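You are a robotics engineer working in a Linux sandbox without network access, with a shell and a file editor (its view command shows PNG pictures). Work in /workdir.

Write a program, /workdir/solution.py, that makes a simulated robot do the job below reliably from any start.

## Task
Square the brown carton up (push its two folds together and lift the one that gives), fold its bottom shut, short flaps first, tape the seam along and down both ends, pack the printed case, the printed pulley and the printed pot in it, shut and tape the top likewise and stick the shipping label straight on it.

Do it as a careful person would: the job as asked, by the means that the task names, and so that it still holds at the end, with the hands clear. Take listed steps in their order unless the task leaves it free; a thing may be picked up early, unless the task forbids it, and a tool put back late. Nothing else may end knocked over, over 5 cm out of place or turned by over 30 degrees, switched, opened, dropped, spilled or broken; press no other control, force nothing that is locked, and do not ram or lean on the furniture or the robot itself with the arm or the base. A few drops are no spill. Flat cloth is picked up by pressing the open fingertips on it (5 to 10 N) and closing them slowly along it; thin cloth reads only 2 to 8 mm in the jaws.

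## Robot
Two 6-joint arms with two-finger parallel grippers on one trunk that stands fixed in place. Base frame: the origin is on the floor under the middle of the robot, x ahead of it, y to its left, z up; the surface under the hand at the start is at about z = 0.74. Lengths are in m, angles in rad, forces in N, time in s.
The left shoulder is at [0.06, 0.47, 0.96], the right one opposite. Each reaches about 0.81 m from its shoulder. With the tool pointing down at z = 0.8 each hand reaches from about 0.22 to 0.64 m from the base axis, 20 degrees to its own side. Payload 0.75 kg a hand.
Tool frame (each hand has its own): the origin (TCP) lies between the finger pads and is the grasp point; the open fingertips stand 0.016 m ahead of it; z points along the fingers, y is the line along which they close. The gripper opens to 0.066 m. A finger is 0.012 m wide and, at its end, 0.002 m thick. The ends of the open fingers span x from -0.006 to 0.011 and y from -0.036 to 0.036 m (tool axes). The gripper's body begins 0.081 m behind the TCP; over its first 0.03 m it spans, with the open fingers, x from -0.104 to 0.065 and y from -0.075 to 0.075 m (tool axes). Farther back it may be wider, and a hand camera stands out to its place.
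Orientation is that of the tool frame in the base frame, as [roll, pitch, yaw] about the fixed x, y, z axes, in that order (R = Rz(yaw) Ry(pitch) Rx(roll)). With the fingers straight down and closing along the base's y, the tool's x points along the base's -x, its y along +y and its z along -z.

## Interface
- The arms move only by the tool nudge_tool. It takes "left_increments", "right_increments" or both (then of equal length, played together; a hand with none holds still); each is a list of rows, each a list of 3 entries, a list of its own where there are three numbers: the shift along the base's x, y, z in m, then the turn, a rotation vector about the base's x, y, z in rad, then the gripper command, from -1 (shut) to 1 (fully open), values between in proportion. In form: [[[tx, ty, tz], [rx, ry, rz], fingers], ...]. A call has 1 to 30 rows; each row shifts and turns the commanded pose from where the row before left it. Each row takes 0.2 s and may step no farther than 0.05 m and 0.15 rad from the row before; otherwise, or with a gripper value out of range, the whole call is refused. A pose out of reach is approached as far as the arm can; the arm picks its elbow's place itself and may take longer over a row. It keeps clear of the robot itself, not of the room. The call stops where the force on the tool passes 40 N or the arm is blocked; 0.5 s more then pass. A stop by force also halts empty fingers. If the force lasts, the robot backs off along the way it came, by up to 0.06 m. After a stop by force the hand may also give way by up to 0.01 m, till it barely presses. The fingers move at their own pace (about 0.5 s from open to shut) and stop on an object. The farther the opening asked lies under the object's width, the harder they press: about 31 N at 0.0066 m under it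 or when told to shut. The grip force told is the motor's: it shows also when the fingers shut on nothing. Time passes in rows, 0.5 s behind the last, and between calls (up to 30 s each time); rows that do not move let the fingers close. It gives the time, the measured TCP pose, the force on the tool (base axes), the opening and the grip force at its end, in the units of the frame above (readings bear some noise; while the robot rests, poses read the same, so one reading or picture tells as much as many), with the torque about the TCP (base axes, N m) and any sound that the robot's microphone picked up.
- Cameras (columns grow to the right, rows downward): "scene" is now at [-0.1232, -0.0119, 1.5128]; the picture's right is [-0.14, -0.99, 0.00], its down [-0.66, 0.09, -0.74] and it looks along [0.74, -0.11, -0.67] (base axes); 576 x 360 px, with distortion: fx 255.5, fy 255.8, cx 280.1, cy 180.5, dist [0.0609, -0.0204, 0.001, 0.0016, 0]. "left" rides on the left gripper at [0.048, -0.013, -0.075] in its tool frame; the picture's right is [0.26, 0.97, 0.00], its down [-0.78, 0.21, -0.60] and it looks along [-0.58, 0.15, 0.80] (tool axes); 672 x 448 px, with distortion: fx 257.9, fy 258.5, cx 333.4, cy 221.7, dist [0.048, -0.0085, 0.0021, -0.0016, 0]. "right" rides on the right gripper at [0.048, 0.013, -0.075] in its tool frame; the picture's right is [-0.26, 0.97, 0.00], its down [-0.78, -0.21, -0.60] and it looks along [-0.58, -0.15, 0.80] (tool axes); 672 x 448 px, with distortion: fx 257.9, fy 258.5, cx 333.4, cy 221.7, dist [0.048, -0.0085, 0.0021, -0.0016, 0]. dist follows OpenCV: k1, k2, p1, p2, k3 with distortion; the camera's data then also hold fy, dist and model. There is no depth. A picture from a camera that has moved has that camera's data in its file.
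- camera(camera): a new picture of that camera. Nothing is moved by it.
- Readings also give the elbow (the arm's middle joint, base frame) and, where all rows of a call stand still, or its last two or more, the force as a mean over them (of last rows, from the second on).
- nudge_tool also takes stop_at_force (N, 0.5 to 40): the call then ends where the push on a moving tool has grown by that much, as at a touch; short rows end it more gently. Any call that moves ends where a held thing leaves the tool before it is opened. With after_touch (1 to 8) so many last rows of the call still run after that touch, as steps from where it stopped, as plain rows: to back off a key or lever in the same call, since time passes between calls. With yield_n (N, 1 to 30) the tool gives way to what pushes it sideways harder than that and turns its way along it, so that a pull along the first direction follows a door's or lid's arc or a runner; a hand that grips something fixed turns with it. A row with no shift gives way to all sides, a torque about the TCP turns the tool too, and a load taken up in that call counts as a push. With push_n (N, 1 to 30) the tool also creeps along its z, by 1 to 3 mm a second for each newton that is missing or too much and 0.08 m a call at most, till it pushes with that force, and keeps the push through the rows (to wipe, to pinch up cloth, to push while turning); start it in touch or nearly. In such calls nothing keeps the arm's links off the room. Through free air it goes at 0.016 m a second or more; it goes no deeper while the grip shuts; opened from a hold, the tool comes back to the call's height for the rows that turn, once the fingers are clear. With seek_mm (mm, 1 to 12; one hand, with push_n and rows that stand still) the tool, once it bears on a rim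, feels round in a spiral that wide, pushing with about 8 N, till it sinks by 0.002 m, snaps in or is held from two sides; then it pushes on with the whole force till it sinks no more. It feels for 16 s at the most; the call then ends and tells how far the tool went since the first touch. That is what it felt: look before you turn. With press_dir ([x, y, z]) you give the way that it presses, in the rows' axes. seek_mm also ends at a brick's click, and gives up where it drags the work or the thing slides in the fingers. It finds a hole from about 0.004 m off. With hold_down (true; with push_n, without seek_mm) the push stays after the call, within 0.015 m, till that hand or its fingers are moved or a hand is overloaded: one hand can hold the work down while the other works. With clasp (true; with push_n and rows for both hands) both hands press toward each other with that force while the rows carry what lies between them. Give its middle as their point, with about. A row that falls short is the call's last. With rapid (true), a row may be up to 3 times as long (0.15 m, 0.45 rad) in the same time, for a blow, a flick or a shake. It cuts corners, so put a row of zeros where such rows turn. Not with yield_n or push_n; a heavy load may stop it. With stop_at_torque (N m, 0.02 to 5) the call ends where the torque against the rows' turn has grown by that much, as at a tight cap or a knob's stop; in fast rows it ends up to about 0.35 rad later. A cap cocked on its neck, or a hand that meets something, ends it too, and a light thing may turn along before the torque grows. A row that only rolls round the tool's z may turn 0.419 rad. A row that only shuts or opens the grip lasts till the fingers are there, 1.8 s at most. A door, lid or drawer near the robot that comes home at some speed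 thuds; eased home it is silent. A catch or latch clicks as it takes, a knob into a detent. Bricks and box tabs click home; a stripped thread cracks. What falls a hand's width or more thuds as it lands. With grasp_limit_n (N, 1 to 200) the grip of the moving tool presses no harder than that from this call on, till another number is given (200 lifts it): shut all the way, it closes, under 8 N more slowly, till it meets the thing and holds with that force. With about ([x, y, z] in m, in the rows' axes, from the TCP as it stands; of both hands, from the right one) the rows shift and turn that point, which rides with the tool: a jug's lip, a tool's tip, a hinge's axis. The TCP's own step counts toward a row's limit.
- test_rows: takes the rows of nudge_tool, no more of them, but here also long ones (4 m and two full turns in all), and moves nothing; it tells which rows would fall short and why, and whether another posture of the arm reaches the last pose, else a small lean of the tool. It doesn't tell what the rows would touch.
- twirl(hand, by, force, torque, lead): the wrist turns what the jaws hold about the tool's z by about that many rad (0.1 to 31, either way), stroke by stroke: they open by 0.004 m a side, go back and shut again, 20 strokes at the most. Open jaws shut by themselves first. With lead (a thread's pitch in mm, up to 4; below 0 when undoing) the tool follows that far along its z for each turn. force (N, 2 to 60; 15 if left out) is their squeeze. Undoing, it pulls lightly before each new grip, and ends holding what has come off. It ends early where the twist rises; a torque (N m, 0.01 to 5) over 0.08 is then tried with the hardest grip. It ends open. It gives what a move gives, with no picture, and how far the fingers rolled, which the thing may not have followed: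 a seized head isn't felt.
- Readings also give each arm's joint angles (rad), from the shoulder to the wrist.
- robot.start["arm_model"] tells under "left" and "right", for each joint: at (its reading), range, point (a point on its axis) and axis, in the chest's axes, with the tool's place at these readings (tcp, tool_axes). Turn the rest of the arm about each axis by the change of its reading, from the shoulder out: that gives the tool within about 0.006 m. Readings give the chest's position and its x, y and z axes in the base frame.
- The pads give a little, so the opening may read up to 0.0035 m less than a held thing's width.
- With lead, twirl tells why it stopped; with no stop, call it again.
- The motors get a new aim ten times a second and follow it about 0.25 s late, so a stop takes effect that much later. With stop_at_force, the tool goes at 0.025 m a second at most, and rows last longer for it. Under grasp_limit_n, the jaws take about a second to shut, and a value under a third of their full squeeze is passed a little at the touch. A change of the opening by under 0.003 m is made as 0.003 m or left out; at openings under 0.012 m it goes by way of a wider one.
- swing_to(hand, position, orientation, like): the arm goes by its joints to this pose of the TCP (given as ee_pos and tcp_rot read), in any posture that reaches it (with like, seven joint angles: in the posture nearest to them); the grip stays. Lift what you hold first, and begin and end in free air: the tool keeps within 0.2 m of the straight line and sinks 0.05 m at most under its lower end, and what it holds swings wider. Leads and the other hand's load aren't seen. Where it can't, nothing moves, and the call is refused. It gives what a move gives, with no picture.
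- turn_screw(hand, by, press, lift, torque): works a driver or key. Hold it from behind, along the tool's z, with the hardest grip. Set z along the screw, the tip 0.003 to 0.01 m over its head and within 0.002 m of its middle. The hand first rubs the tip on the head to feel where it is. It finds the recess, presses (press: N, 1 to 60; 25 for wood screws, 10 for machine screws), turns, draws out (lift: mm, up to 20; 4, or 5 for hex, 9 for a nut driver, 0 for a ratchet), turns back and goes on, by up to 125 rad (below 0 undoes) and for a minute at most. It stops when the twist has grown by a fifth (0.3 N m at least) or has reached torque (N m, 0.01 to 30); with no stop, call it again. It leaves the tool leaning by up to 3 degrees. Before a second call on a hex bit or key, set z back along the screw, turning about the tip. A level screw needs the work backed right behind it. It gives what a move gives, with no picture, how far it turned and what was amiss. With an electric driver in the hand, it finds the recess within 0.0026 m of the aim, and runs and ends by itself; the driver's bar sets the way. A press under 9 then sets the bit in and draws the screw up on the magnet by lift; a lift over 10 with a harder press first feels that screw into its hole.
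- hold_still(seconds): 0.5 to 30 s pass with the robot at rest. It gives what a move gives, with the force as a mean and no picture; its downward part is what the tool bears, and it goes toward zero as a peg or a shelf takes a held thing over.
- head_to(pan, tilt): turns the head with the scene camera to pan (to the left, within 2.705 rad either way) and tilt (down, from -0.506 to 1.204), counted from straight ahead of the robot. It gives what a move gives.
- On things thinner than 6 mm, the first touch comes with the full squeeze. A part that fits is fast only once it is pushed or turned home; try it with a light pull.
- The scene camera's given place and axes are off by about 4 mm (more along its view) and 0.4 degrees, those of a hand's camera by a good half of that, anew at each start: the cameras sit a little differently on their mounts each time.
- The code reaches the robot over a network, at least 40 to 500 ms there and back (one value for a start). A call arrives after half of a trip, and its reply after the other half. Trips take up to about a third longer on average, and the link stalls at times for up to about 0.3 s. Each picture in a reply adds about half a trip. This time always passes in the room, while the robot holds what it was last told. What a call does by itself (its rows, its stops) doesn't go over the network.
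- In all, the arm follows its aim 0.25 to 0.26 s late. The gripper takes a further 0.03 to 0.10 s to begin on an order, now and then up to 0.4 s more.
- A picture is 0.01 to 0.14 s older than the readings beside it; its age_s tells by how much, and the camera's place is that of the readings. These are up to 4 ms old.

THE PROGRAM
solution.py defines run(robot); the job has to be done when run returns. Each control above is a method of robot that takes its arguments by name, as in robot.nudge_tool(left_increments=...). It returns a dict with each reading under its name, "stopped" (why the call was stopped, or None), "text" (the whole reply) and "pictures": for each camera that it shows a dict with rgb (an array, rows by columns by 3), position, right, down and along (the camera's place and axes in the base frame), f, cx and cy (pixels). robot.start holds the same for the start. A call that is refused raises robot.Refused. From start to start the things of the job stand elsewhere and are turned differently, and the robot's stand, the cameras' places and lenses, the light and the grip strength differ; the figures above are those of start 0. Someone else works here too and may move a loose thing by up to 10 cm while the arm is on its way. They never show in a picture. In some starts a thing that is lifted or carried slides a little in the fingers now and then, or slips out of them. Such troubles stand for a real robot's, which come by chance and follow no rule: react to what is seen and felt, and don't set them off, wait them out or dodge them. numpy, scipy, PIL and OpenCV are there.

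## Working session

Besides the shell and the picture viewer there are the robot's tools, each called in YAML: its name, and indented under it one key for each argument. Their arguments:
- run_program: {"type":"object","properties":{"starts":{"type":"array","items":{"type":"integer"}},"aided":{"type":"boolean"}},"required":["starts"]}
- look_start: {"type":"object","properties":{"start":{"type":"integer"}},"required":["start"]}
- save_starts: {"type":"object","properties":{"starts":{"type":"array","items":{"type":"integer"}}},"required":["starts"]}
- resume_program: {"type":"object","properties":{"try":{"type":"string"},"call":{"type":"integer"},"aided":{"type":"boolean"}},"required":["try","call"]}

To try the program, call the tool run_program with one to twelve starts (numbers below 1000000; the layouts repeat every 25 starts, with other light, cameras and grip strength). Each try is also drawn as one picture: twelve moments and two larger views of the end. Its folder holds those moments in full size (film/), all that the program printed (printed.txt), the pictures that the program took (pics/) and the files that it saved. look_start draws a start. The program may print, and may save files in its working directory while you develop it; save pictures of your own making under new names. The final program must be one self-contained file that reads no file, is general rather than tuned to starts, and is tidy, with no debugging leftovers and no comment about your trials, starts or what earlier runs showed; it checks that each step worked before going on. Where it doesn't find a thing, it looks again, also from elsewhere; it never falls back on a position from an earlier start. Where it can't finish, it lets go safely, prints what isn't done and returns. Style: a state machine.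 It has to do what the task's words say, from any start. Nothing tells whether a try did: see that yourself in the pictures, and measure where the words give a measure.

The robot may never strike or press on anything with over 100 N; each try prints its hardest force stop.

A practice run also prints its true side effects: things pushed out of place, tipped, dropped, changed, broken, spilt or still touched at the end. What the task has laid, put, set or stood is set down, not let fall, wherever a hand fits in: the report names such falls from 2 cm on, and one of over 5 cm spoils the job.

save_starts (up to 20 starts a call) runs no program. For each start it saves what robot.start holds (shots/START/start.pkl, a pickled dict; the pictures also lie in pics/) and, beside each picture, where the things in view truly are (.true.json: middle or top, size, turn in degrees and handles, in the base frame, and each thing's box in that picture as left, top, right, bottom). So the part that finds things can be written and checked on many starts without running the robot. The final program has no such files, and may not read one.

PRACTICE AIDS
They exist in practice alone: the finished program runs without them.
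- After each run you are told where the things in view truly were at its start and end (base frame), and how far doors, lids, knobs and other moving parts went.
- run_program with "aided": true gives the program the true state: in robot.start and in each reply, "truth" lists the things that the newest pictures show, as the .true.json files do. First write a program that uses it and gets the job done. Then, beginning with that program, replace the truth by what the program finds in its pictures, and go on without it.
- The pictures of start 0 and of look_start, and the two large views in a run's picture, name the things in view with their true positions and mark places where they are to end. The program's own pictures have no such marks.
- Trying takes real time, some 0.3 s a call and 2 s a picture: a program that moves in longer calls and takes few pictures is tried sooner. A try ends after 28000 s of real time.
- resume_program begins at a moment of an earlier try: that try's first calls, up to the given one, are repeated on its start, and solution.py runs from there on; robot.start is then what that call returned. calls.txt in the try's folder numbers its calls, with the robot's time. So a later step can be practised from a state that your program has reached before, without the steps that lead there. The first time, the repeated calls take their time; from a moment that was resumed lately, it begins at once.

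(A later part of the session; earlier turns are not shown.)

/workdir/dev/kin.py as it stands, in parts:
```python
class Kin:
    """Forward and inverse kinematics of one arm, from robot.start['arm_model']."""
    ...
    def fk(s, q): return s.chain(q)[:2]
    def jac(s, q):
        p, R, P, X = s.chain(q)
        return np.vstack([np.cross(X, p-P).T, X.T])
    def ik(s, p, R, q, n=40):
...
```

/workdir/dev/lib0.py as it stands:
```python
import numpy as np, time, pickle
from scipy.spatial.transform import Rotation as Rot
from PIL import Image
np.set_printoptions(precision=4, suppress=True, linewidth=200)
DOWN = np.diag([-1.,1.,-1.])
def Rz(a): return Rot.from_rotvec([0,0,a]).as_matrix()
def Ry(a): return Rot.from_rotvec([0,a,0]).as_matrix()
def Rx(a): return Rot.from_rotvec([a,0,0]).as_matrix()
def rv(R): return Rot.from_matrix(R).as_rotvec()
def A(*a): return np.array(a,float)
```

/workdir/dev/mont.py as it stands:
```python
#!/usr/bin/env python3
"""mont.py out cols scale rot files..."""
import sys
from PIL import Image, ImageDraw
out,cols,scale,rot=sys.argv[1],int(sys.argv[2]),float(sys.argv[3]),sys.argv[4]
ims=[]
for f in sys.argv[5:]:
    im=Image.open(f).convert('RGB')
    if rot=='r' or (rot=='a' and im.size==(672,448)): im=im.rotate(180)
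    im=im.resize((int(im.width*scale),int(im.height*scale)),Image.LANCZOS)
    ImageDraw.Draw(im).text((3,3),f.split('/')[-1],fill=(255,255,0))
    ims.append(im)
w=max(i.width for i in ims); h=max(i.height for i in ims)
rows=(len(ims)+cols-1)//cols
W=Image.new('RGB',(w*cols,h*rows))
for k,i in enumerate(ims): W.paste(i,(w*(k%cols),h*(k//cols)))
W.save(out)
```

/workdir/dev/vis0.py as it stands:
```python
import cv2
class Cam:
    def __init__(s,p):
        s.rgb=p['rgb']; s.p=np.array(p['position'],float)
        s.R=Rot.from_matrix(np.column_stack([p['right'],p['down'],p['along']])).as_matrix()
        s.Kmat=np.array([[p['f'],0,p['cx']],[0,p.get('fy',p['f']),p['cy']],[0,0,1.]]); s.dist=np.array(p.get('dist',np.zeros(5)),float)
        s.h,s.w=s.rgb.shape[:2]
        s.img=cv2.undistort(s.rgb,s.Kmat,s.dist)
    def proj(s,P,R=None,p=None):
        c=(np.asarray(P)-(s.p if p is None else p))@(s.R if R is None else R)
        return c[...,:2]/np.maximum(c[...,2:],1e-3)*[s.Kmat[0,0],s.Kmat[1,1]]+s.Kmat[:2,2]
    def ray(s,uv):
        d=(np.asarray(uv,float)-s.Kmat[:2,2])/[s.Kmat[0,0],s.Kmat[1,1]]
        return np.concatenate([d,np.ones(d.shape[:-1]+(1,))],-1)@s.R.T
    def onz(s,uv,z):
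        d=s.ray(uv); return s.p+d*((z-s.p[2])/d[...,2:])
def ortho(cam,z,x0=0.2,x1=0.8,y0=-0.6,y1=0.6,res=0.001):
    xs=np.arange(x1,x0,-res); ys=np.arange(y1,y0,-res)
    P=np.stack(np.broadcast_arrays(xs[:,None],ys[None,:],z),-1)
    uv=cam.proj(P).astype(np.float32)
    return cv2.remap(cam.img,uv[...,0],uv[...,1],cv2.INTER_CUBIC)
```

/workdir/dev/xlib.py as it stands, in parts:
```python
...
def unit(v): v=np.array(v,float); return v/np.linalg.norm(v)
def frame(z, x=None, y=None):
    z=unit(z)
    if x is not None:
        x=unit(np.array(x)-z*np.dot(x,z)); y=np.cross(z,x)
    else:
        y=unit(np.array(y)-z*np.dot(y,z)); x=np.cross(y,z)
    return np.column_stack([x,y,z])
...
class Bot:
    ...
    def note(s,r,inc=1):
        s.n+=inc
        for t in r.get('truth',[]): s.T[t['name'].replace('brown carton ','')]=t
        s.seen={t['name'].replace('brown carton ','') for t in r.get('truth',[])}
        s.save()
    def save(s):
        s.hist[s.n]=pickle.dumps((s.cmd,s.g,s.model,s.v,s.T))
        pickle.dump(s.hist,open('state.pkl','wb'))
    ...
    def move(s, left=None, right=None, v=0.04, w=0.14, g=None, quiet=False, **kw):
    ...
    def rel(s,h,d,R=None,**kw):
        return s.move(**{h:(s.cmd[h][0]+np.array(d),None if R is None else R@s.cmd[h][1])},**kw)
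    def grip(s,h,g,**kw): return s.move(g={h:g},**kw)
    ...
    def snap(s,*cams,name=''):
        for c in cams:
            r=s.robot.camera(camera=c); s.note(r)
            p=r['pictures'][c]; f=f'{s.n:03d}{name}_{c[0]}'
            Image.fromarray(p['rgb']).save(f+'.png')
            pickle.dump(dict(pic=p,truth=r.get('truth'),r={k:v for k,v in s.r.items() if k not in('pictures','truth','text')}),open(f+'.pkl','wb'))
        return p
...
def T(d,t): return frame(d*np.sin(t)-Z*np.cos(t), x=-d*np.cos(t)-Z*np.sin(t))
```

View /workdir/runs/013_start1/film.png

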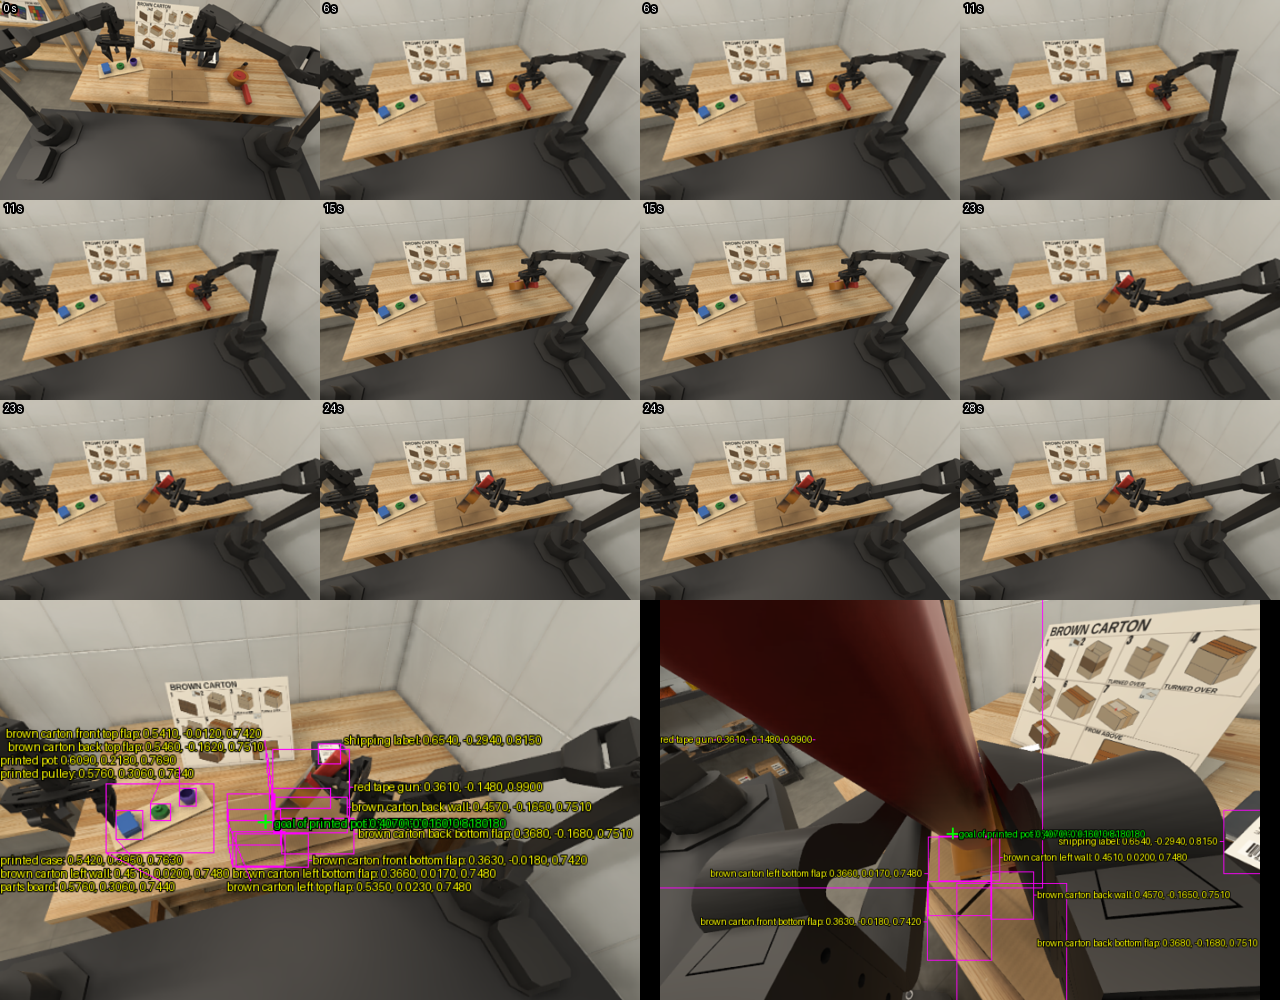

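```bash
cd /workdir; ls runs/013_start1/*.png; cat > /tmp/a.py <<'E'
exec(open('/workdir/dev/lib0.py').read()); exec(open('/workdir/dev/vis0.py').read())
ims=[]
for f in ('003_r','005_r'):
    d=pickle.load(open(f'runs/013_start1/{f}.pkl','rb')); c=Cam(d['pic'])
    im=ortho(c,0.795,0.28,0.68,-0.6,-0.36,0.0005)
    for x in np.arange(0.3,0.68,0.05): cv2.line(im,(0,int((0.68-x)/0.0005)),(12,int((0.68-x)/0.0005)),(255,255,0),1)
    ims.append(im); print(c.p)
ims.append(cv2.resize(np.array(Image.open('runs/013_start1/014_s.png'))[120:300,340:448],None,fx=800/180,fy=800/180,interpolation=cv2.INTER_CUBIC)[:800])
Image.fromarray(np.hstack([i[:800] for i in ims])).save('/tmp/m.png')
E
python3 /tmp/a.py
```

```text
runs/013_start1/003_r.png
runs/013_start1/005_r.png
runs/013_start1/008_r.png
runs/013_start1/013_r.png
runs/013_start1/014_s.png
runs/013_start1/017_r.png
runs/013_start1/018_s.png
runs/013_start1/film.png
[ 0.283  -0.3168  1.0771]
[ 0.3747 -0.4821  0.9437]
```

View /tmp/m.png

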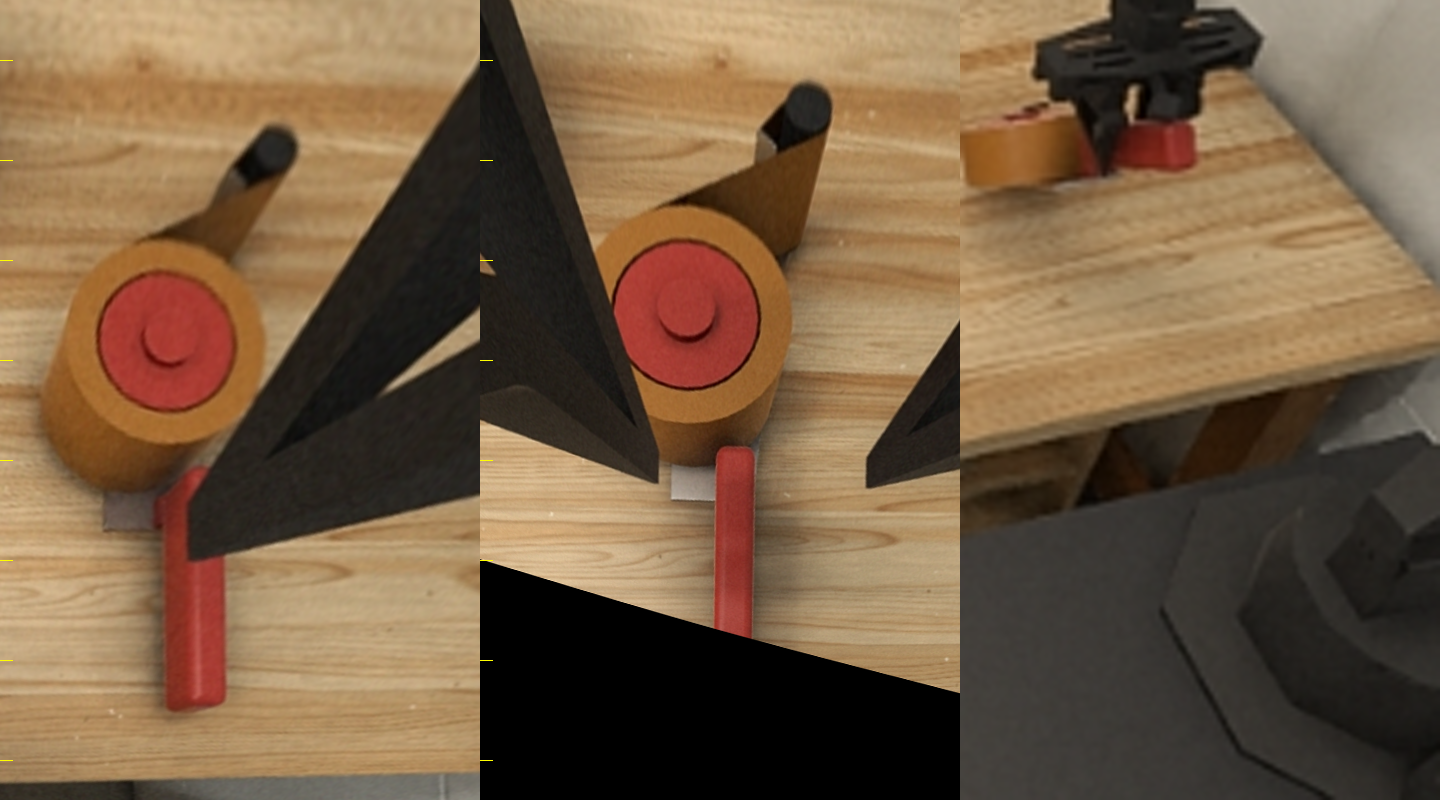

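```bash
cd /workdir; cat >> dev/xlib.py <<'E'
def iks(K,p,R,n=12):
    out=[]; a=np.arctan2(p[1]-K.pt[0][1],p[0]-K.pt[0][0])
    for q4,q5,q6 in [(0,1,0),(0,1,2.5),(0,1,-2.5),(0,-1,0),(0,-1,2.5),(0,-1,-2.5),(1.6,1,-1.6),(-1.6,1,1.6),(1.6,-1,-1.6),(-1.6,-1,1.6),(1.6,1,1.6),(-1.6,1,-1.6),(1.6,-1,1.6),(-1.6,-1,-1.6),(2.8,1,0),(-2.8,1,0),(2.8,-1,0),(-2.8,-1,0)]:
        q,e=K.ik(p,R,A(a,0.2,1.6,q4,q5,q6),60)
        if e<1e-4 and all(np.abs(q-o).max()>0.1 for o in out): out.append(q)
    return out
def track(K,path,q):
    worst=0; Q=[]
    for p,R in path:
        q,e=K.ik(p,R,q); worst=max(worst,e); Q.append(q)
    return worst,np.array(Q)
def _swing(s,h,p,R,like=None):
    kw={} if like is None else dict(like=[float(x) for x in np.insert(like,2,0)])
    s.r=r=s.robot.swing_to(hand=h,position=[float(x) for x in p],orientation=[float(x) for x in Rot.from_matrix(R).as_euler('xyz')],**kw)
    s.cmd[h]=(np.array(p),R); s.note(r); pm,Rm=s.pose(h)
    print(f"#{s.n} swing {h[0]} e{(1e3*(pm-p)).round(0)} a{deg(rv(Rm@R.T)).round(0)} q{s.q(h).round(2)}",r['stopped'] or '')
Bot.swing=_swing
def gunframe(t,nin,nu):
    """gun axes for travel t, inward normal nin, pitch nu"""
    gx=nin*np.cos(nu)+t*np.sin(nu); gy=nin*np.sin(nu)-t*np.cos(nu)
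    return np.column_stack([gx,gy,np.cross(gx,gy)])
def tool_in_gun(tilt):
    s_,c_=np.sin(tilt),np.cos(tilt)
    return np.column_stack([A(-c_,0,-s_),A(0,1,0),A(s_,0,-c_)])
ROLLER=A(0.141,-0.050,0)
E
cat > /tmp/a.py <<'E'
exec(open('/workdir/dev/xlib.py').read())
m=pickle.load(open('shots/1/start.pkl','rb'))['arm_model']; K=Kin(m['right'],A(0,0,.96)); print(K.lim.T)
Tg=tool_in_gun(rad(41)); gp=A(-0.06,-0.018,-0.005)
def pose(r,t,n,nu):
    G=gunframe(t,n,rad(nu)); return r+G@(gp-ROLLER),G@Tg
path=[pose(A(0.45,y,0.77),Y,-Z,-29) for y in np.linspace(-0.22,0,8)]+[pose(A(0.45,0,0.79),Y,-Z,nu) for nu in np.linspace(-29,40,8)]
print(path[0],path[-1])
for q in iks(K,*path[0]):
    w,Q=track(K,path,q); print(round(w,4),Q[[0,7,-1]].round(2))
E
python3 /tmp/a.py
```

```text
[[-3.0543 -1.8151  0.0349 -3.0543 -1.8326 -3.0543]
 [ 3.0543  1.2217  3.1067  3.0543  2.1991  3.0543]]
(array([ 0.455 , -0.1505,  0.9613]), array([[ 0.6561,  0.    ,  0.7547],
       [ 0.3659, -0.8746, -0.3181],
       [ 0.6601,  0.4848, -0.5738]])) (array([ 0.455 , -0.1537,  0.9234]), array([[ 0.6561,  0.    ,  0.7547],
       [-0.4851, -0.766 ,  0.4217],
       [ 0.5781, -0.6428, -0.5026]]))
0.0595 [[ 1.    0.45  1.57 -1.05  1.19 -1.92]
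 [ 1.19  1.08  0.36 -0.92  1.63 -2.27]
 [ 0.76  0.23  2.13 -2.43  0.33  0.28]]
0.0728 [[ 1.    0.45  1.57  2.09 -1.19  1.23]
 [ 1.19  1.08  0.35  2.22 -1.63  0.87]
 [ 0.76  0.23  2.13  0.72 -0.33  3.05]]
```

```bash
cd /workdir; cat > solution.py <<'E'
exec(open('/workdir/dev/xlib.py').read())
def run(robot):
    b=Bot(robot,('013_start1',15)); name='red tape gun'
    def gs(): print('   gun',[b.T[name].get(k) for k in ('centre','yaw','tilt','handles')], name in b.seen,[t for k,t in b.T.items() if 'tape' in k and k!=name])
    Tg=tool_in_gun(rad(41)); gp=A(-0.06,-0.018,-0.005)
    def pose(r,t,n,nu):
        G=gunframe(t,n,rad(nu)); return r+G@(gp-ROLLER),G@Tg
    b.rel('right',0.1*Z,quiet=True)
    b.swing('right',*pose(A(0.42,-0.23,0.83),Y,-Z,-20),like=A(0.9,0.3,1.7,-1.05,1.1,-1.9)); gs()
    b.move(left=(A(0.36,0.02,0.87),frame(A(0.5,-0.6,-0.7),y=A(1,0.6,0))@Rz(0)))
    b.snap('left','scene')
    b.move(right=pose(A(0.42,-0.23,0.775),Y,-Z,-20),v=0.02); gs()
    b.move(right=pose(A(0.42,-0.23,0.755),Y,-Z,-20),v=0.01); gs()
    b.snap('left')
    b.move(right=pose(A(0.42,-0.17,0.755),Y,-Z,-20),v=0.01); gs()
    b.snap('left','scene','right')
E
```

```text
(no output)
```

resume_program:
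  try: "runs/013_start1"
  call: 15
  aided: true

```text
start 1: the program ran to its end; ended at 32 s after 12 calls; force stops 0; side effects: pc gun is still touched; picture: runs/014_start1/film.png
truly, at the start (base frame, m): brown carton middle [0.452, -0.015, 0.742], turned -88.0 degrees; printed case middle [0.542, 0.395, 0.763], turned -153.0 degrees; brown carton inside top [0.407, -0.016, 0.818], turned -88.0 degrees; printed pulley middle [0.576, 0.306, 0.764], turned -159.0 degrees; printed pot middle [0.609, 0.218, 0.769], turned -159.0 degrees; shipping label middle [0.654, -0.294, 0.815], turned -97.0 degrees; brown carton back bottom flap middle [0.368, -0.168, 0.751], turned to 0.0 degrees (shut 90.0, open 0.0); brown carton back wall middle [0.457, -0.165, 0.751], turned to 178.0 degrees (shut 90.0, open 0.0); brown carton front bottom flap middle [0.363, -0.018, 0.742], turned to 0.0 degrees (shut 90.0, open 0.0); brown carton left bottom flap middle [0.366, 0.017, 0.748], turned to 0.0 degrees (shut 90.0, open 0.0); brown carton left wall middle [0.451, 0.02, 0.748], turned to 2.0 degrees (shut 90.0, open 0.0); parts board middle [0.576, 0.306, 0.744], turned -159.0 degrees; brown carton back top flap middle [0.546, -0.162, 0.751], turned to 0.0 degrees (shut 90.0, open 0.0); brown carton left top flap middle [0.535, 0.023, 0.748], turned to 0.0 degrees (shut 90.0, open 0.0); brown carton front top flap middle [0.541, -0.012, 0.742], turned to 0.0 degrees (shut 90.0, open 0.0)
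truly, at the end (base frame, m): brown carton middle [0.452, -0.015, 0.746], turned -88.0 degrees; printed case middle [0.542, 0.395, 0.763], turned -153.0 degrees; brown carton inside top [0.407, -0.019, 0.822], turned -88.0 degrees; printed pulley middle [0.576, 0.306, 0.764], turned -159.0 degrees; printed pot middle [0.609, 0.218, 0.769], turned -159.0 degrees; shipping label middle [0.654, -0.294, 0.815], turned -97.0 degrees; red tape gun middle [0.422, -0.169, 0.912], turned -93.0 degrees; brown carton left bottom flap middle [0.366, 0.017, 0.753], turned to 0.0 degrees (shut 90.0, open 0.0); brown carton front bottom flap middle [0.363, -0.018, 0.746], turned to 0.0 degrees (shut 90.0, open 0.0); brown carton left wall middle [0.451, 0.02, 0.753], turned to 2.0 degrees (shut 90.0, open 0.0); brown carton left top flap middle [0.535, 0.023, 0.753], turned to 0.0 degrees (shut 90.0, open 0.0); brown carton front top flap middle [0.541, -0.012, 0.746], turned to 0.0 degrees (shut 90.0, open 0.0); brown carton back wall middle [0.457, -0.165, 0.749], turned to 178.0 degrees (shut 90.0, open 0.0); brown carton back bottom flap middle [0.368, -0.168, 0.749], turned to 0.0 degrees (shut 90.0, open 0.0); brown carton back top flap middle [0.546, -0.162, 0.749], turned to 0.0 degrees (shut 90.0, open 0.0); label feeder middle [0.68, -0.297, 0.777], turned -97.0 degrees
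truly, parts that move: brown carton back bottom flap turns from 90 (shut) to 0 (open) degrees: 0 at the start, 0 to 0 on the way, 0 at the end; brown carton back wall turns from 90 (shut) to 0 (open) degrees: 178 at the start, 178 to 178 on the way, 178 at the end; brown carton front bottom flap turns from 90 (shut) to 0 (open) degrees: 0 at the start, 0 to 0 on the way, 0 at the end; brown carton left bottom flap turns from 90 (shut) to 0 (open) degrees: 0 at the start, 0 to 0 on the way, 0 at the end; brown carton left wall turns from 90 (shut) to 0 (open) degrees: 2 at the start, 2 to 2 on the way, 2 at the end; brown carton back top flap turns from 90 (shut) to 0 (open) degrees: 0 at the start, 0 to 0 on the way, 0 at the end; brown carton left top flap turns from 90 (shut) to 0 (open) degrees: 0 at the start, 0 to 0 on the way, 0 at the end; brown carton front top flap turns from 90 (shut) to 0 (open) degrees: 0 at the start, 0 to 0 on the way, 0 at the end
#17 swing r e[  0.   1. -24.] a[-1.  2. -1.] q[ 0.98  0.2   1.74 -0.96  1.15 -1.92] 
   gun [[0.42, -0.222, 0.959], -100.0, 87, [[0.426, -0.174, 1.041]]] True []
  !! IK left 0.0 elbow 1.88 wrist 0.11 [ 1.02  0.42  1.91 -1.78  0.11  1.78]
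#18 l [0.358 0.026 0.873] e[-2.  6.  3.] a[-1.  1.  1.] F[-5.  6.  4.] w0.0661 0.2
#21 r [ 0.423 -0.193  0.969] e[-2. -2. -6.] a[ 0.  1. -1.] F[ 0.  0. -2.] w0.0216 21.0
   gun [[0.419, -0.222, 0.922], -96.0, 89, [[0.423, -0.176, 1.005]]] True []
#22 r [ 0.426 -0.192  0.959] e[ 1. -1.  4.] a[-0. -0.  0.] F[-0.  2.  8.] w0.0218 21.1
   gun [[0.423, -0.221, 0.911], -93.0, 89, [[0.425, -0.174, 0.994]]] True []
#24 r [ 0.426 -0.137  0.955] e[ 1. -5.  0.] a[-2. -0.  1.] F[ -4. -10.   5.] w0.0224 20.8
   gun [[0.422, -0.17, 0.912], -92.0, 89, [[0.424, -0.116, 0.991]]] True []
```

```bash
cd /workdir/runs/014_start1; ls *.png; python3 ../../dev/mont.py /tmp/m.png 2 1 n 019_l.png 023_l.png 025_l.png 026_s.png
```

```text
019_l.png
020_s.png
023_l.png
025_l.png
026_s.png
027_r.png
film.png
```

View /tmp/m.png

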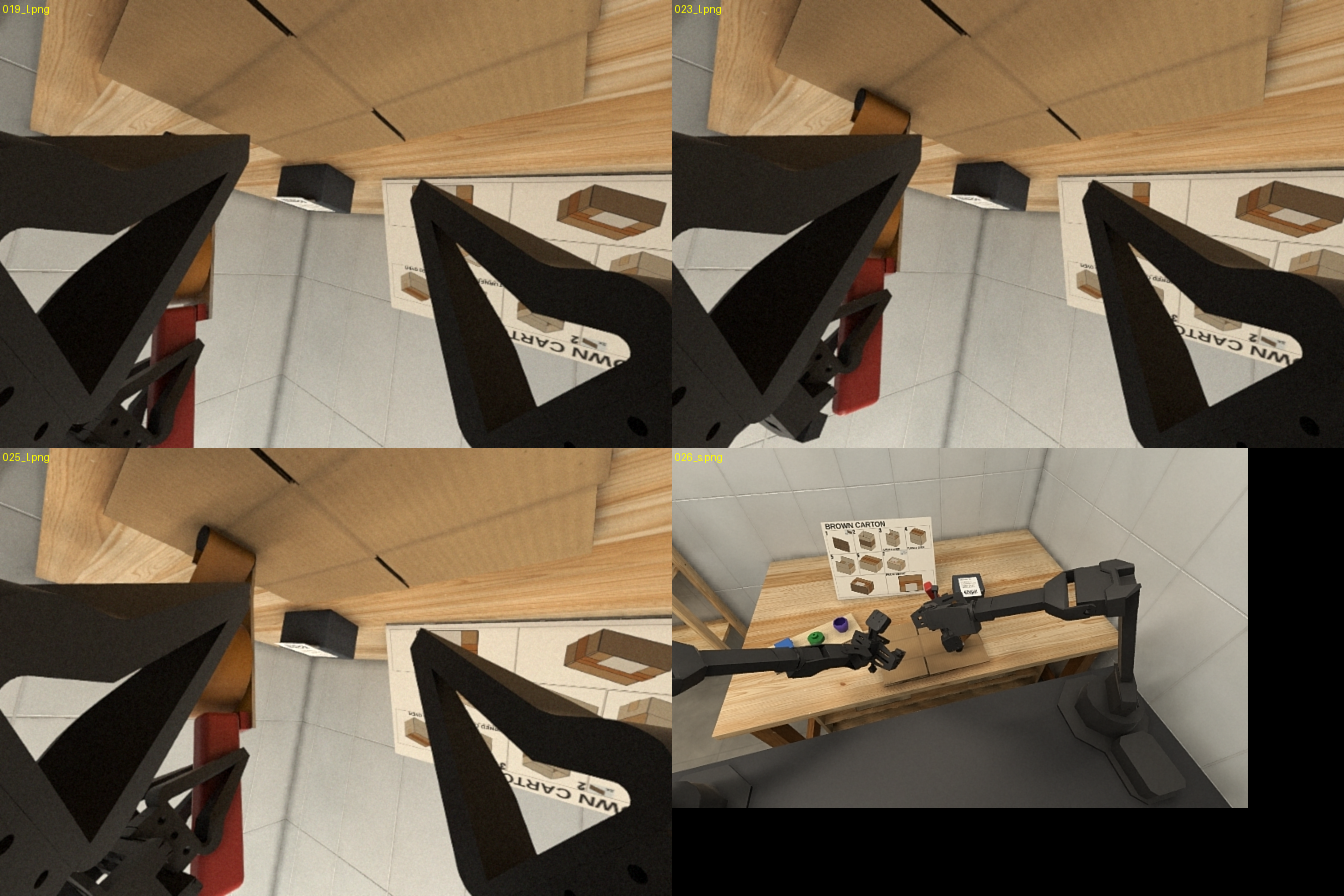

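```bash
cd /workdir; cat >> dev/xlib.py <<'E'
def lookpose(h,eye,target,up=Z):
    """tool pose with the target in the free upper middle of the picture (camera side down)"""
    s_=1 if h=='left' else -1
    d=unit(np.array(target)-eye); F=frame(d,x=-np.array(up))
    dt=unit(A(-0.17,0.06*s_,1)); Ft=frame(dt,x=X)
    R=F@Ft.T
    return np.array(eye)-R@A(0.048,-0.013*s_,-0.075),R
E
cat > solution.py <<'E'
exec(open('/workdir/dev/xlib.py').read())
def run(robot):
    b=Bot(robot,('014_start1',27)); name='red tape gun'
    def gs(): print('   gun',[b.T[name].get(k) for k in ('centre','yaw','tilt','handles')], name in b.seen,[t for k,t in b.T.items() if 'tape' in k and k!=name])
    Tg=tool_in_gun(rad(41)); gp=A(-0.06,-0.018,-0.005)
    def pose(r,t,n,nu):
        G=gunframe(t,n,rad(nu)); return r+G@(gp-ROLLER),G@Tg
    b.move(left=lookpose('left',A(0.22,0.02,0.87),A(0.42,-0.16,0.77)))
    b.snap('left')
    b.move(right=pose(A(0.42,-0.11,0.75),Y,-Z,-15),v=0.01); gs()
    b.snap('left')
    b.move(right=pose(A(0.42,-0.10,0.79),Y,-Z,-15),v=0.01); gs()
    b.snap('left')
    b.move(right=pose(A(0.42,-0.10,0.79),Y,-Z,20),v=0.01); gs()
    b.snap('left','scene')
E
```

```text
(no output)
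```

resume_program:
  try: "runs/014_start1"
  call: 27
  aided: true

```text
start 1: the program ran to its end; ended at 42 s after 9 calls; force stops 0; side effects: pc gun is still touched; picture: runs/015_start1/film.png
truly, at the start (base frame, m): brown carton middle [0.452, -0.015, 0.742], turned -88.0 degrees; printed case middle [0.542, 0.395, 0.763], turned -153.0 degrees; brown carton inside top [0.407, -0.016, 0.818], turned -88.0 degrees; printed pulley middle [0.576, 0.306, 0.764], turned -159.0 degrees; printed pot middle [0.609, 0.218, 0.769], turned -159.0 degrees; shipping label middle [0.654, -0.294, 0.815], turned -97.0 degrees; brown carton back bottom flap middle [0.368, -0.168, 0.751], turned to 0.0 degrees (shut 90.0, open 0.0); brown carton back wall middle [0.457, -0.165, 0.751], turned to 178.0 degrees (shut 90.0, open 0.0); brown carton front bottom flap middle [0.363, -0.018, 0.742], turned to 0.0 degrees (shut 90.0, open 0.0); brown carton left bottom flap middle [0.366, 0.017, 0.748], turned to 0.0 degrees (shut 90.0, open 0.0); brown carton left wall middle [0.451, 0.02, 0.748], turned to 2.0 degrees (shut 90.0, open 0.0); parts board middle [0.576, 0.306, 0.744], turned -159.0 degrees; brown carton back top flap middle [0.546, -0.162, 0.751], turned to 0.0 degrees (shut 90.0, open 0.0); brown carton left top flap middle [0.535, 0.023, 0.748], turned to 0.0 degrees (shut 90.0, open 0.0); brown carton front top flap middle [0.541, -0.012, 0.742], turned to 0.0 degrees (shut 90.0, open 0.0)
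truly, at the end (base frame, m): brown carton middle [0.452, -0.015, 0.742], turned -88.0 degrees; printed case middle [0.542, 0.395, 0.763], turned -153.0 degrees; brown carton inside top [0.407, -0.016, 0.818], turned -88.0 degrees; printed pulley middle [0.576, 0.306, 0.764], turned -159.0 degrees; printed pot middle [0.609, 0.218, 0.769], turned -159.0 degrees; shipping label middle [0.654, -0.294, 0.815], turned -97.0 degrees; red tape gun middle [0.419, -0.186, 0.885], turned 99.0 degrees; brown carton front bottom flap middle [0.363, -0.018, 0.742], turned to 0.1 degrees (shut 90.0, open 0.0); brown carton left bottom flap middle [0.366, 0.017, 0.748], turned to 0.0 degrees (shut 90.0, open 0.0); brown carton left wall middle [0.451, 0.02, 0.748], turned to 2.0 degrees (shut 90.0, open 0.0); brown carton back bottom flap middle [0.368, -0.168, 0.751], turned to 0.0 degrees (shut 90.0, open 0.0); brown carton back wall middle [0.457, -0.165, 0.751], turned to 178.0 degrees (shut 90.0, open 0.0); brown carton back top flap middle [0.546, -0.162, 0.751], turned to 0.0 degrees (shut 90.0, open 0.0); brown carton left top flap middle [0.535, 0.023, 0.748], turned to 0.0 degrees (shut 90.0, open 0.0); brown carton front top flap middle [0.541, -0.012, 0.742], turned to 0.0 degrees (shut 90.0, open 0.0); label feeder middle [0.68, -0.297, 0.777], turned -97.0 degrees
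truly, parts that move: brown carton back bottom flap turns from 90 (shut) to 0 (open) degrees: 0 at the start, 0 to 0 on the way, 0 at the end; brown carton back wall turns from 90 (shut) to 0 (open) degrees: 178 at the start, 178 to 178 on the way, 178 at the end; brown carton front bottom flap turns from 90 (shut) to 0 (open) degrees: 0 at the start, 0 to 0.1 on the way, 0.1 at the end; brown carton left bottom flap turns from 90 (shut) to 0 (open) degrees: 0 at the start, 0 to 0 on the way, 0 at the end; brown carton left wall turns from 90 (shut) to 0 (open) degrees: 2 at the start, 2 to 2 on the way, 2 at the end; brown carton back top flap turns from 90 (shut) to 0 (open) degrees: 0 at the start, 0 to 0 on the way, 0 at the end; brown carton left top flap turns from 90 (shut) to 0 (open) degrees: 0 at the start, 0 to 0 on the way, 0 at the end; brown carton front top flap turns from 90 (shut) to 0 (open) degrees: 0 at the start, 0 to 0 on the way, 0 at the end
#28 l [ 0.292 -0.03   0.872] e[-0.  3. -2.] a[ 0. -0. -1.] F[-2.  9.  4.] w0.0661 0.1
#30 r [ 0.428 -0.094  0.956] e[ 4. -5.  3.] a[-3. -1.  2.] F[ -3. -11.   8.] w0.0244 20.7
   gun [[0.426, -0.131, 0.913], -90.0, 89, [[0.425, -0.074, 0.989]]] True []
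#32 r [ 0.423 -0.082  0.976] e[ -2.  -3. -17.] a[-1.  1. -0.] F[-4. -9. -5.] w0.0218 21.2
   gun [[0.418, -0.109, 0.926], -94.0, 89, [[0.42, -0.067, 1.011]]] True []
#34 r [ 0.424 -0.198  0.947] e[ -1.   1. -21.] a[-2.  2. -0.] F[ 6.  9. -5.] w0.0218 21.5
   gun [[0.419, -0.185, 0.885], 99.0, 87, [[0.424, -0.197, 0.979]]] True []
```

```bash
cd /workdir/runs/015_start1; python3 ../../dev/mont.py /tmp/m.png 2 1.2 r 0*_l.png
```

```text
(no output)
```

View /tmp/m.png

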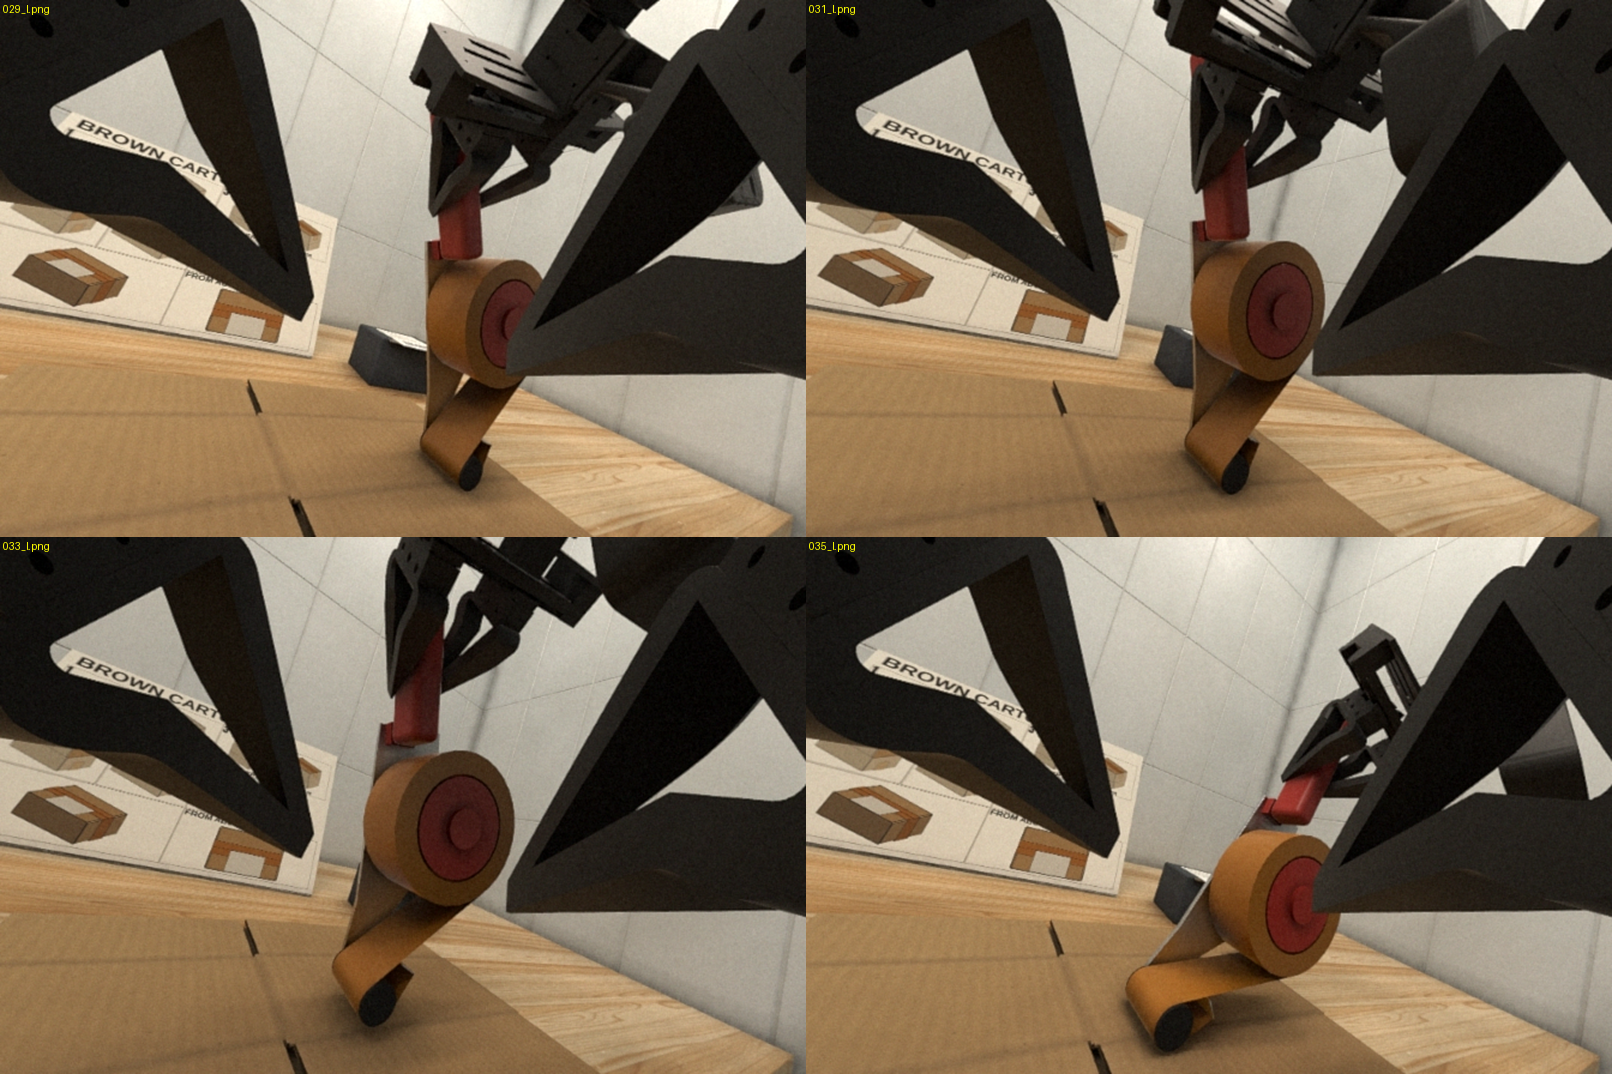

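```bash
cd /workdir; cat > solution.py <<'E'
exec(open('/workdir/dev/xlib.py').read())
def run(robot):
    b=Bot(robot,('015_start1',33)); name='red tape gun'
    def gs(): print('   gun',[b.T[name].get(k) for k in ('centre','yaw','tilt','handles')], b.T['brown carton']['centre'],[t for k,t in b.T.items() if 'tape' in k and k!=name])
    Tg=tool_in_gun(rad(41)); gp=A(-0.06,-0.018,-0.005)
    def pose(r,t,n,nu):
        G=gunframe(t,n,rad(nu)); return r+G@(gp-ROLLER),G@Tg
    b.move(left=lookpose('left',A(0.40,0.30,0.87),A(0.43,0.02,0.77)))
    b.move(right=pose(A(0.42,-0.1,0.83),Y,-Z,-5))
    P=pose(A(0.48,0.02,0.83),-X,-Z,-5)
    S=iks(b.K['right'],*P); print(np.round(S,2))
    path=[pose(A(x,0.02,0.76),-X,-Z,-5) for x in (0.48,0.42,0.36)]
    q=min(S,key=lambda q:track(b.K['right'],path,q)[0]*100+np.abs(q-b.q('right')).sum())
    b.swing('right',*P,like=q); gs()
    b.move(right=pose(A(0.48,0.02,0.775),-X,-Z,-5),v=0.02); gs()
    b.move(right=pose(A(0.48,0.02,0.745),-X,-Z,-5),v=0.01); gs()
    b.snap('left')
    b.move(right=pose(A(0.42,0.02,0.745),-X,-Z,-5),v=0.01); gs()
    b.snap('left')
    b.move(right=pose(A(0.36,0.02,0.745),-X,-Z,-5),v=0.01); gs()
    b.snap('left')
    b.move(right=pose(A(0.35,0.02,0.81),-X,-Z,-5),v=0.01); gs()
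    b.snap('left','scene')
E
```

```text
(no output)
```

resume_program:
  try: "runs/015_start1"
  call: 33
  aided: true

```text
start 1: the program crashed; ended at 40 s after 3 calls; force stops 0; side effects: pc gun is still touched; picture: runs/016_start1/film.png
truly, at the start (base frame, m): brown carton middle [0.452, -0.015, 0.742], turned -88.0 degrees; printed case middle [0.542, 0.395, 0.763], turned -153.0 degrees; brown carton inside top [0.407, -0.016, 0.818], turned -88.0 degrees; printed pulley middle [0.576, 0.306, 0.764], turned -159.0 degrees; printed pot middle [0.609, 0.218, 0.769], turned -159.0 degrees; shipping label middle [0.654, -0.294, 0.815], turned -97.0 degrees; brown carton back bottom flap middle [0.368, -0.168, 0.751], turned to 0.0 degrees (shut 90.0, open 0.0); brown carton back wall middle [0.457, -0.165, 0.751], turned to 178.0 degrees (shut 90.0, open 0.0); brown carton front bottom flap middle [0.363, -0.018, 0.742], turned to 0.0 degrees (shut 90.0, open 0.0); brown carton left bottom flap middle [0.366, 0.017, 0.748], turned to 0.0 degrees (shut 90.0, open 0.0); brown carton left wall middle [0.451, 0.02, 0.748], turned to 2.0 degrees (shut 90.0, open 0.0); parts board middle [0.576, 0.306, 0.744], turned -159.0 degrees; brown carton back top flap middle [0.546, -0.162, 0.751], turned to 0.0 degrees (shut 90.0, open 0.0); brown carton left top flap middle [0.535, 0.023, 0.748], turned to 0.0 degrees (shut 90.0, open 0.0); brown carton front top flap middle [0.541, -0.012, 0.742], turned to 0.0 degrees (shut 90.0, open 0.0)
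truly, at the end (base frame, m): brown carton middle [0.452, -0.015, 0.742], turned -88.0 degrees; printed case middle [0.542, 0.395, 0.763], turned -153.0 degrees; brown carton inside top [0.407, -0.016, 0.818], turned -88.0 degrees; printed pulley middle [0.576, 0.306, 0.764], turned -159.0 degrees; printed pot middle [0.609, 0.218, 0.769], turned -159.0 degrees; shipping label middle [0.654, -0.294, 0.815], turned -97.0 degrees; red tape gun middle [0.419, -0.13, 0.948], turned -106.0 degrees; brown carton left bottom flap middle [0.366, 0.017, 0.748], turned to 0.0 degrees (shut 90.0, open 0.0); brown carton front bottom flap middle [0.363, -0.018, 0.742], turned to 0.0 degrees (shut 90.0, open 0.0); brown carton left wall middle [0.451, 0.02, 0.748], turned to 2.0 degrees (shut 90.0, open 0.0); brown carton back bottom flap middle [0.368, -0.168, 0.751], turned to 0.0 degrees (shut 90.0, open 0.0); brown carton left top flap middle [0.535, 0.023, 0.748], turned to 0.0 degrees (shut 90.0, open 0.0); brown carton front top flap middle [0.541, -0.012, 0.742], turned to -0.0 degrees (shut 90.0, open 0.0); brown carton back wall middle [0.457, -0.165, 0.751], turned to 178.0 degrees (shut 90.0, open 0.0); brown carton back top flap middle [0.546, -0.162, 0.751], turned to 0.0 degrees (shut 90.0, open 0.0); parts board middle [0.576, 0.306, 0.744], turned -159.0 degrees
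truly, parts that move: brown carton back bottom flap turns from 90 (shut) to 0 (open) degrees: 0 at the start, 0 to 0 on the way, 0 at the end; brown carton back wall turns from 90 (shut) to 0 (open) degrees: 178 at the start, 178 to 178 on the way, 178 at the end; brown carton front bottom flap turns from 90 (shut) to 0 (open) degrees: 0 at the start, 0 to 0 on the way, 0 at the end; brown carton left bottom flap turns from 90 (shut) to 0 (open) degrees: 0 at the start, 0 to 0 on the way, 0 at the end; brown carton left wall turns from 90 (shut) to 0 (open) degrees: 2 at the start, 2 to 2 on the way, 2 at the end; brown carton back top flap turns from 90 (shut) to 0 (open) degrees: 0 at the start, 0 to 0 on the way, 0 at the end; brown carton left top flap turns from 90 (shut) to 0 (open) degrees: 0 at the start, 0 to 0 on the way, 0 at the end; brown carton front top flap turns from 90 (shut) to 0 (open) degrees: 0 at the start, 0 to 0 on the way, -0 at the end
  !! IK left 0.402 elbow 2.06 wrist 0.43 [ 0.02  0.01  2.71 -3.05  0.5   3.05]
#34 l [0.321 0.025 0.863] e[ -97. -187.  -12.] a[ 2. -1. 31.] F[ 3. -7. -6.] w0.0661 0.1
  >> left hand out of reach, approached as far as the arm can: row 2 (row 2: joint 6 at its end (1 is at the shoulder); short by 0.011 m and 0.035 rad)
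#35 r [ 0.425 -0.11   1.004] e[  0.   4. -29.] a[-3.  2. -0.] F[ 7. 12. -4.] w0.0218 21.2
[[ 0.68  0.74  0.76  0.67  1.08  2.06]
 [ 0.68  0.74  0.76 -2.47 -1.08 -1.08]]
Traceback (most recent call last):
  File "solution.py", line 14, in run
    b.swing('right',*P,like=q); gs()
    ~~~~~~~^^^^^^^^^^^^^^^^^^^
  File "<string>", line 129, in _swing
Refused: it found no way there; nothing moved
```

```bash
cd /workdir/runs/016_start1; python3 ../../dev/mont.py /tmp/m.png 2 1 r 0*_l.png
```

```text
Traceback (most recent call last):
  File "/workdir/runs/016_start1/../../dev/mont.py", line 8, in <module>
    im=Image.open(f).convert('RGB')
       ~~~~~~~~~~^^^
FileNotFoundError: [Errno 2] No such file or directory: '0*_l.png'
```

View /tmp/m.png

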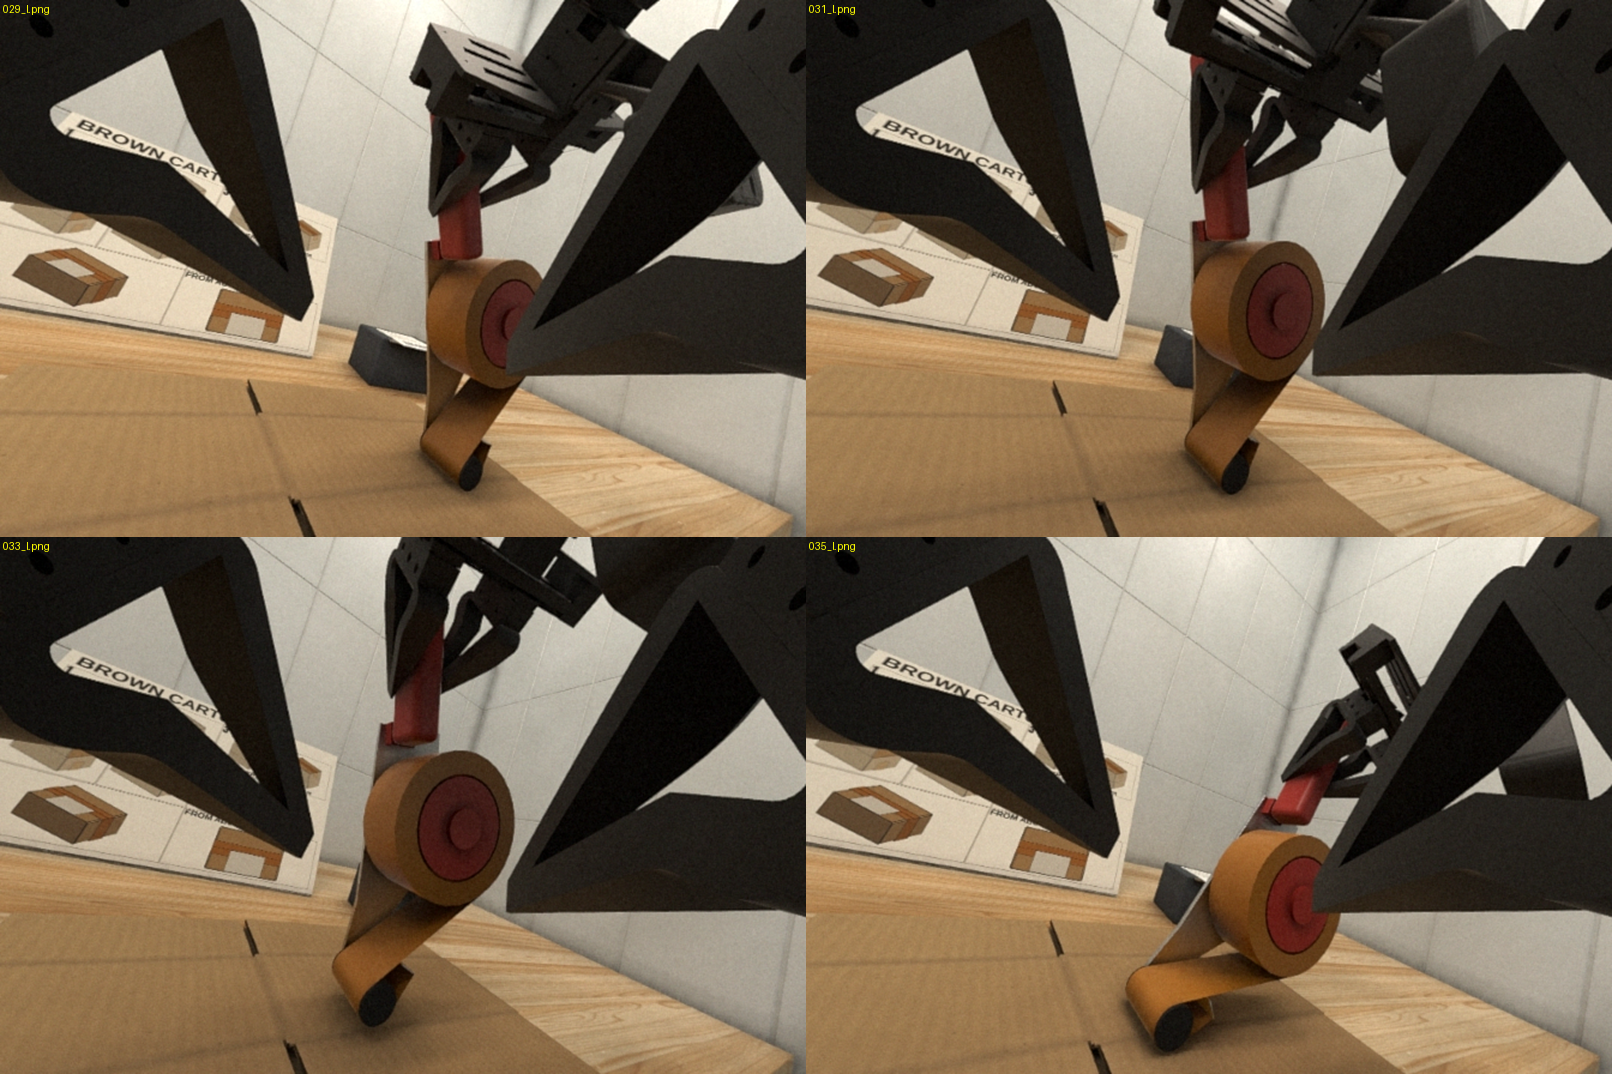

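```bash
cd /workdir; cat >> dev/xlib.py <<'E'
def wristpath(K,q0,p0,p1,q1,n):
    """straight TCP line, wrist joints interpolated"""
    out=[]; q=q0.copy()
    for i in range(1,n+1):
        f=i/n; q[3:]=q0[3:]+(q1[3:]-q0[3:])*f; p=p0+(p1-p0)*f
        for _ in range(20):
            e=p-K.fk(q)[0]
            if np.linalg.norm(e)<1e-5: break
            J=K.jac(q)[:3,:3]; q[:3]+=J.T@np.linalg.solve(J@J.T+1e-4*np.eye(3),e)
            q[2]=max(q[2],0.5)
        out.append(K.fk(q))
    return out
def _route(s,h,p,R,q1=None):
    K=s.K[h]; p0,R0=s.cmd[h]; q0,_=K.ik(p0,R0,s.q(h))
    if q1 is None:
        S=[q for q in iks(K,p,R) if q[4]*q0[4]>0]
        if not S: print('  !! no IK',h); return [(p,R)]
        q1=min(S,key=lambda q:np.abs(q-q0).sum())
    n=int(max(2,np.abs(q1-q0)[3:].max()/0.12,np.linalg.norm(p-p0)/0.04))+1
    return wristpath(K,q0,p0,np.array(p),q1,n)[:-1]+[(np.array(p),R)]
Bot.route=_route
def _go(s,left=None,right=None,**kw):
    W={h:s.route(h,*x) for h,x in (('left',left),('right',right)) if x is not None}
    return s.move(**W,**kw)
Bot.go=_go
E
cat > solution.py <<'E'
exec(open('/workdir/dev/xlib.py').read())
def run(robot):
    b=Bot(robot)
    P=A(0.36,-0.07,0.95)
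    L=lookpose('left',P+A(0,0.17,0.04),P+0.04*Z)
    b.go(left=L,right=(P,Rz(0)@DOWN)); b.snap('left')
    b.go(right=(P,Rz(rad(90))@DOWN)); b.snap('left')
    b.grip('right',-1); b.snap('left')
E
```

```text
(no output)
```

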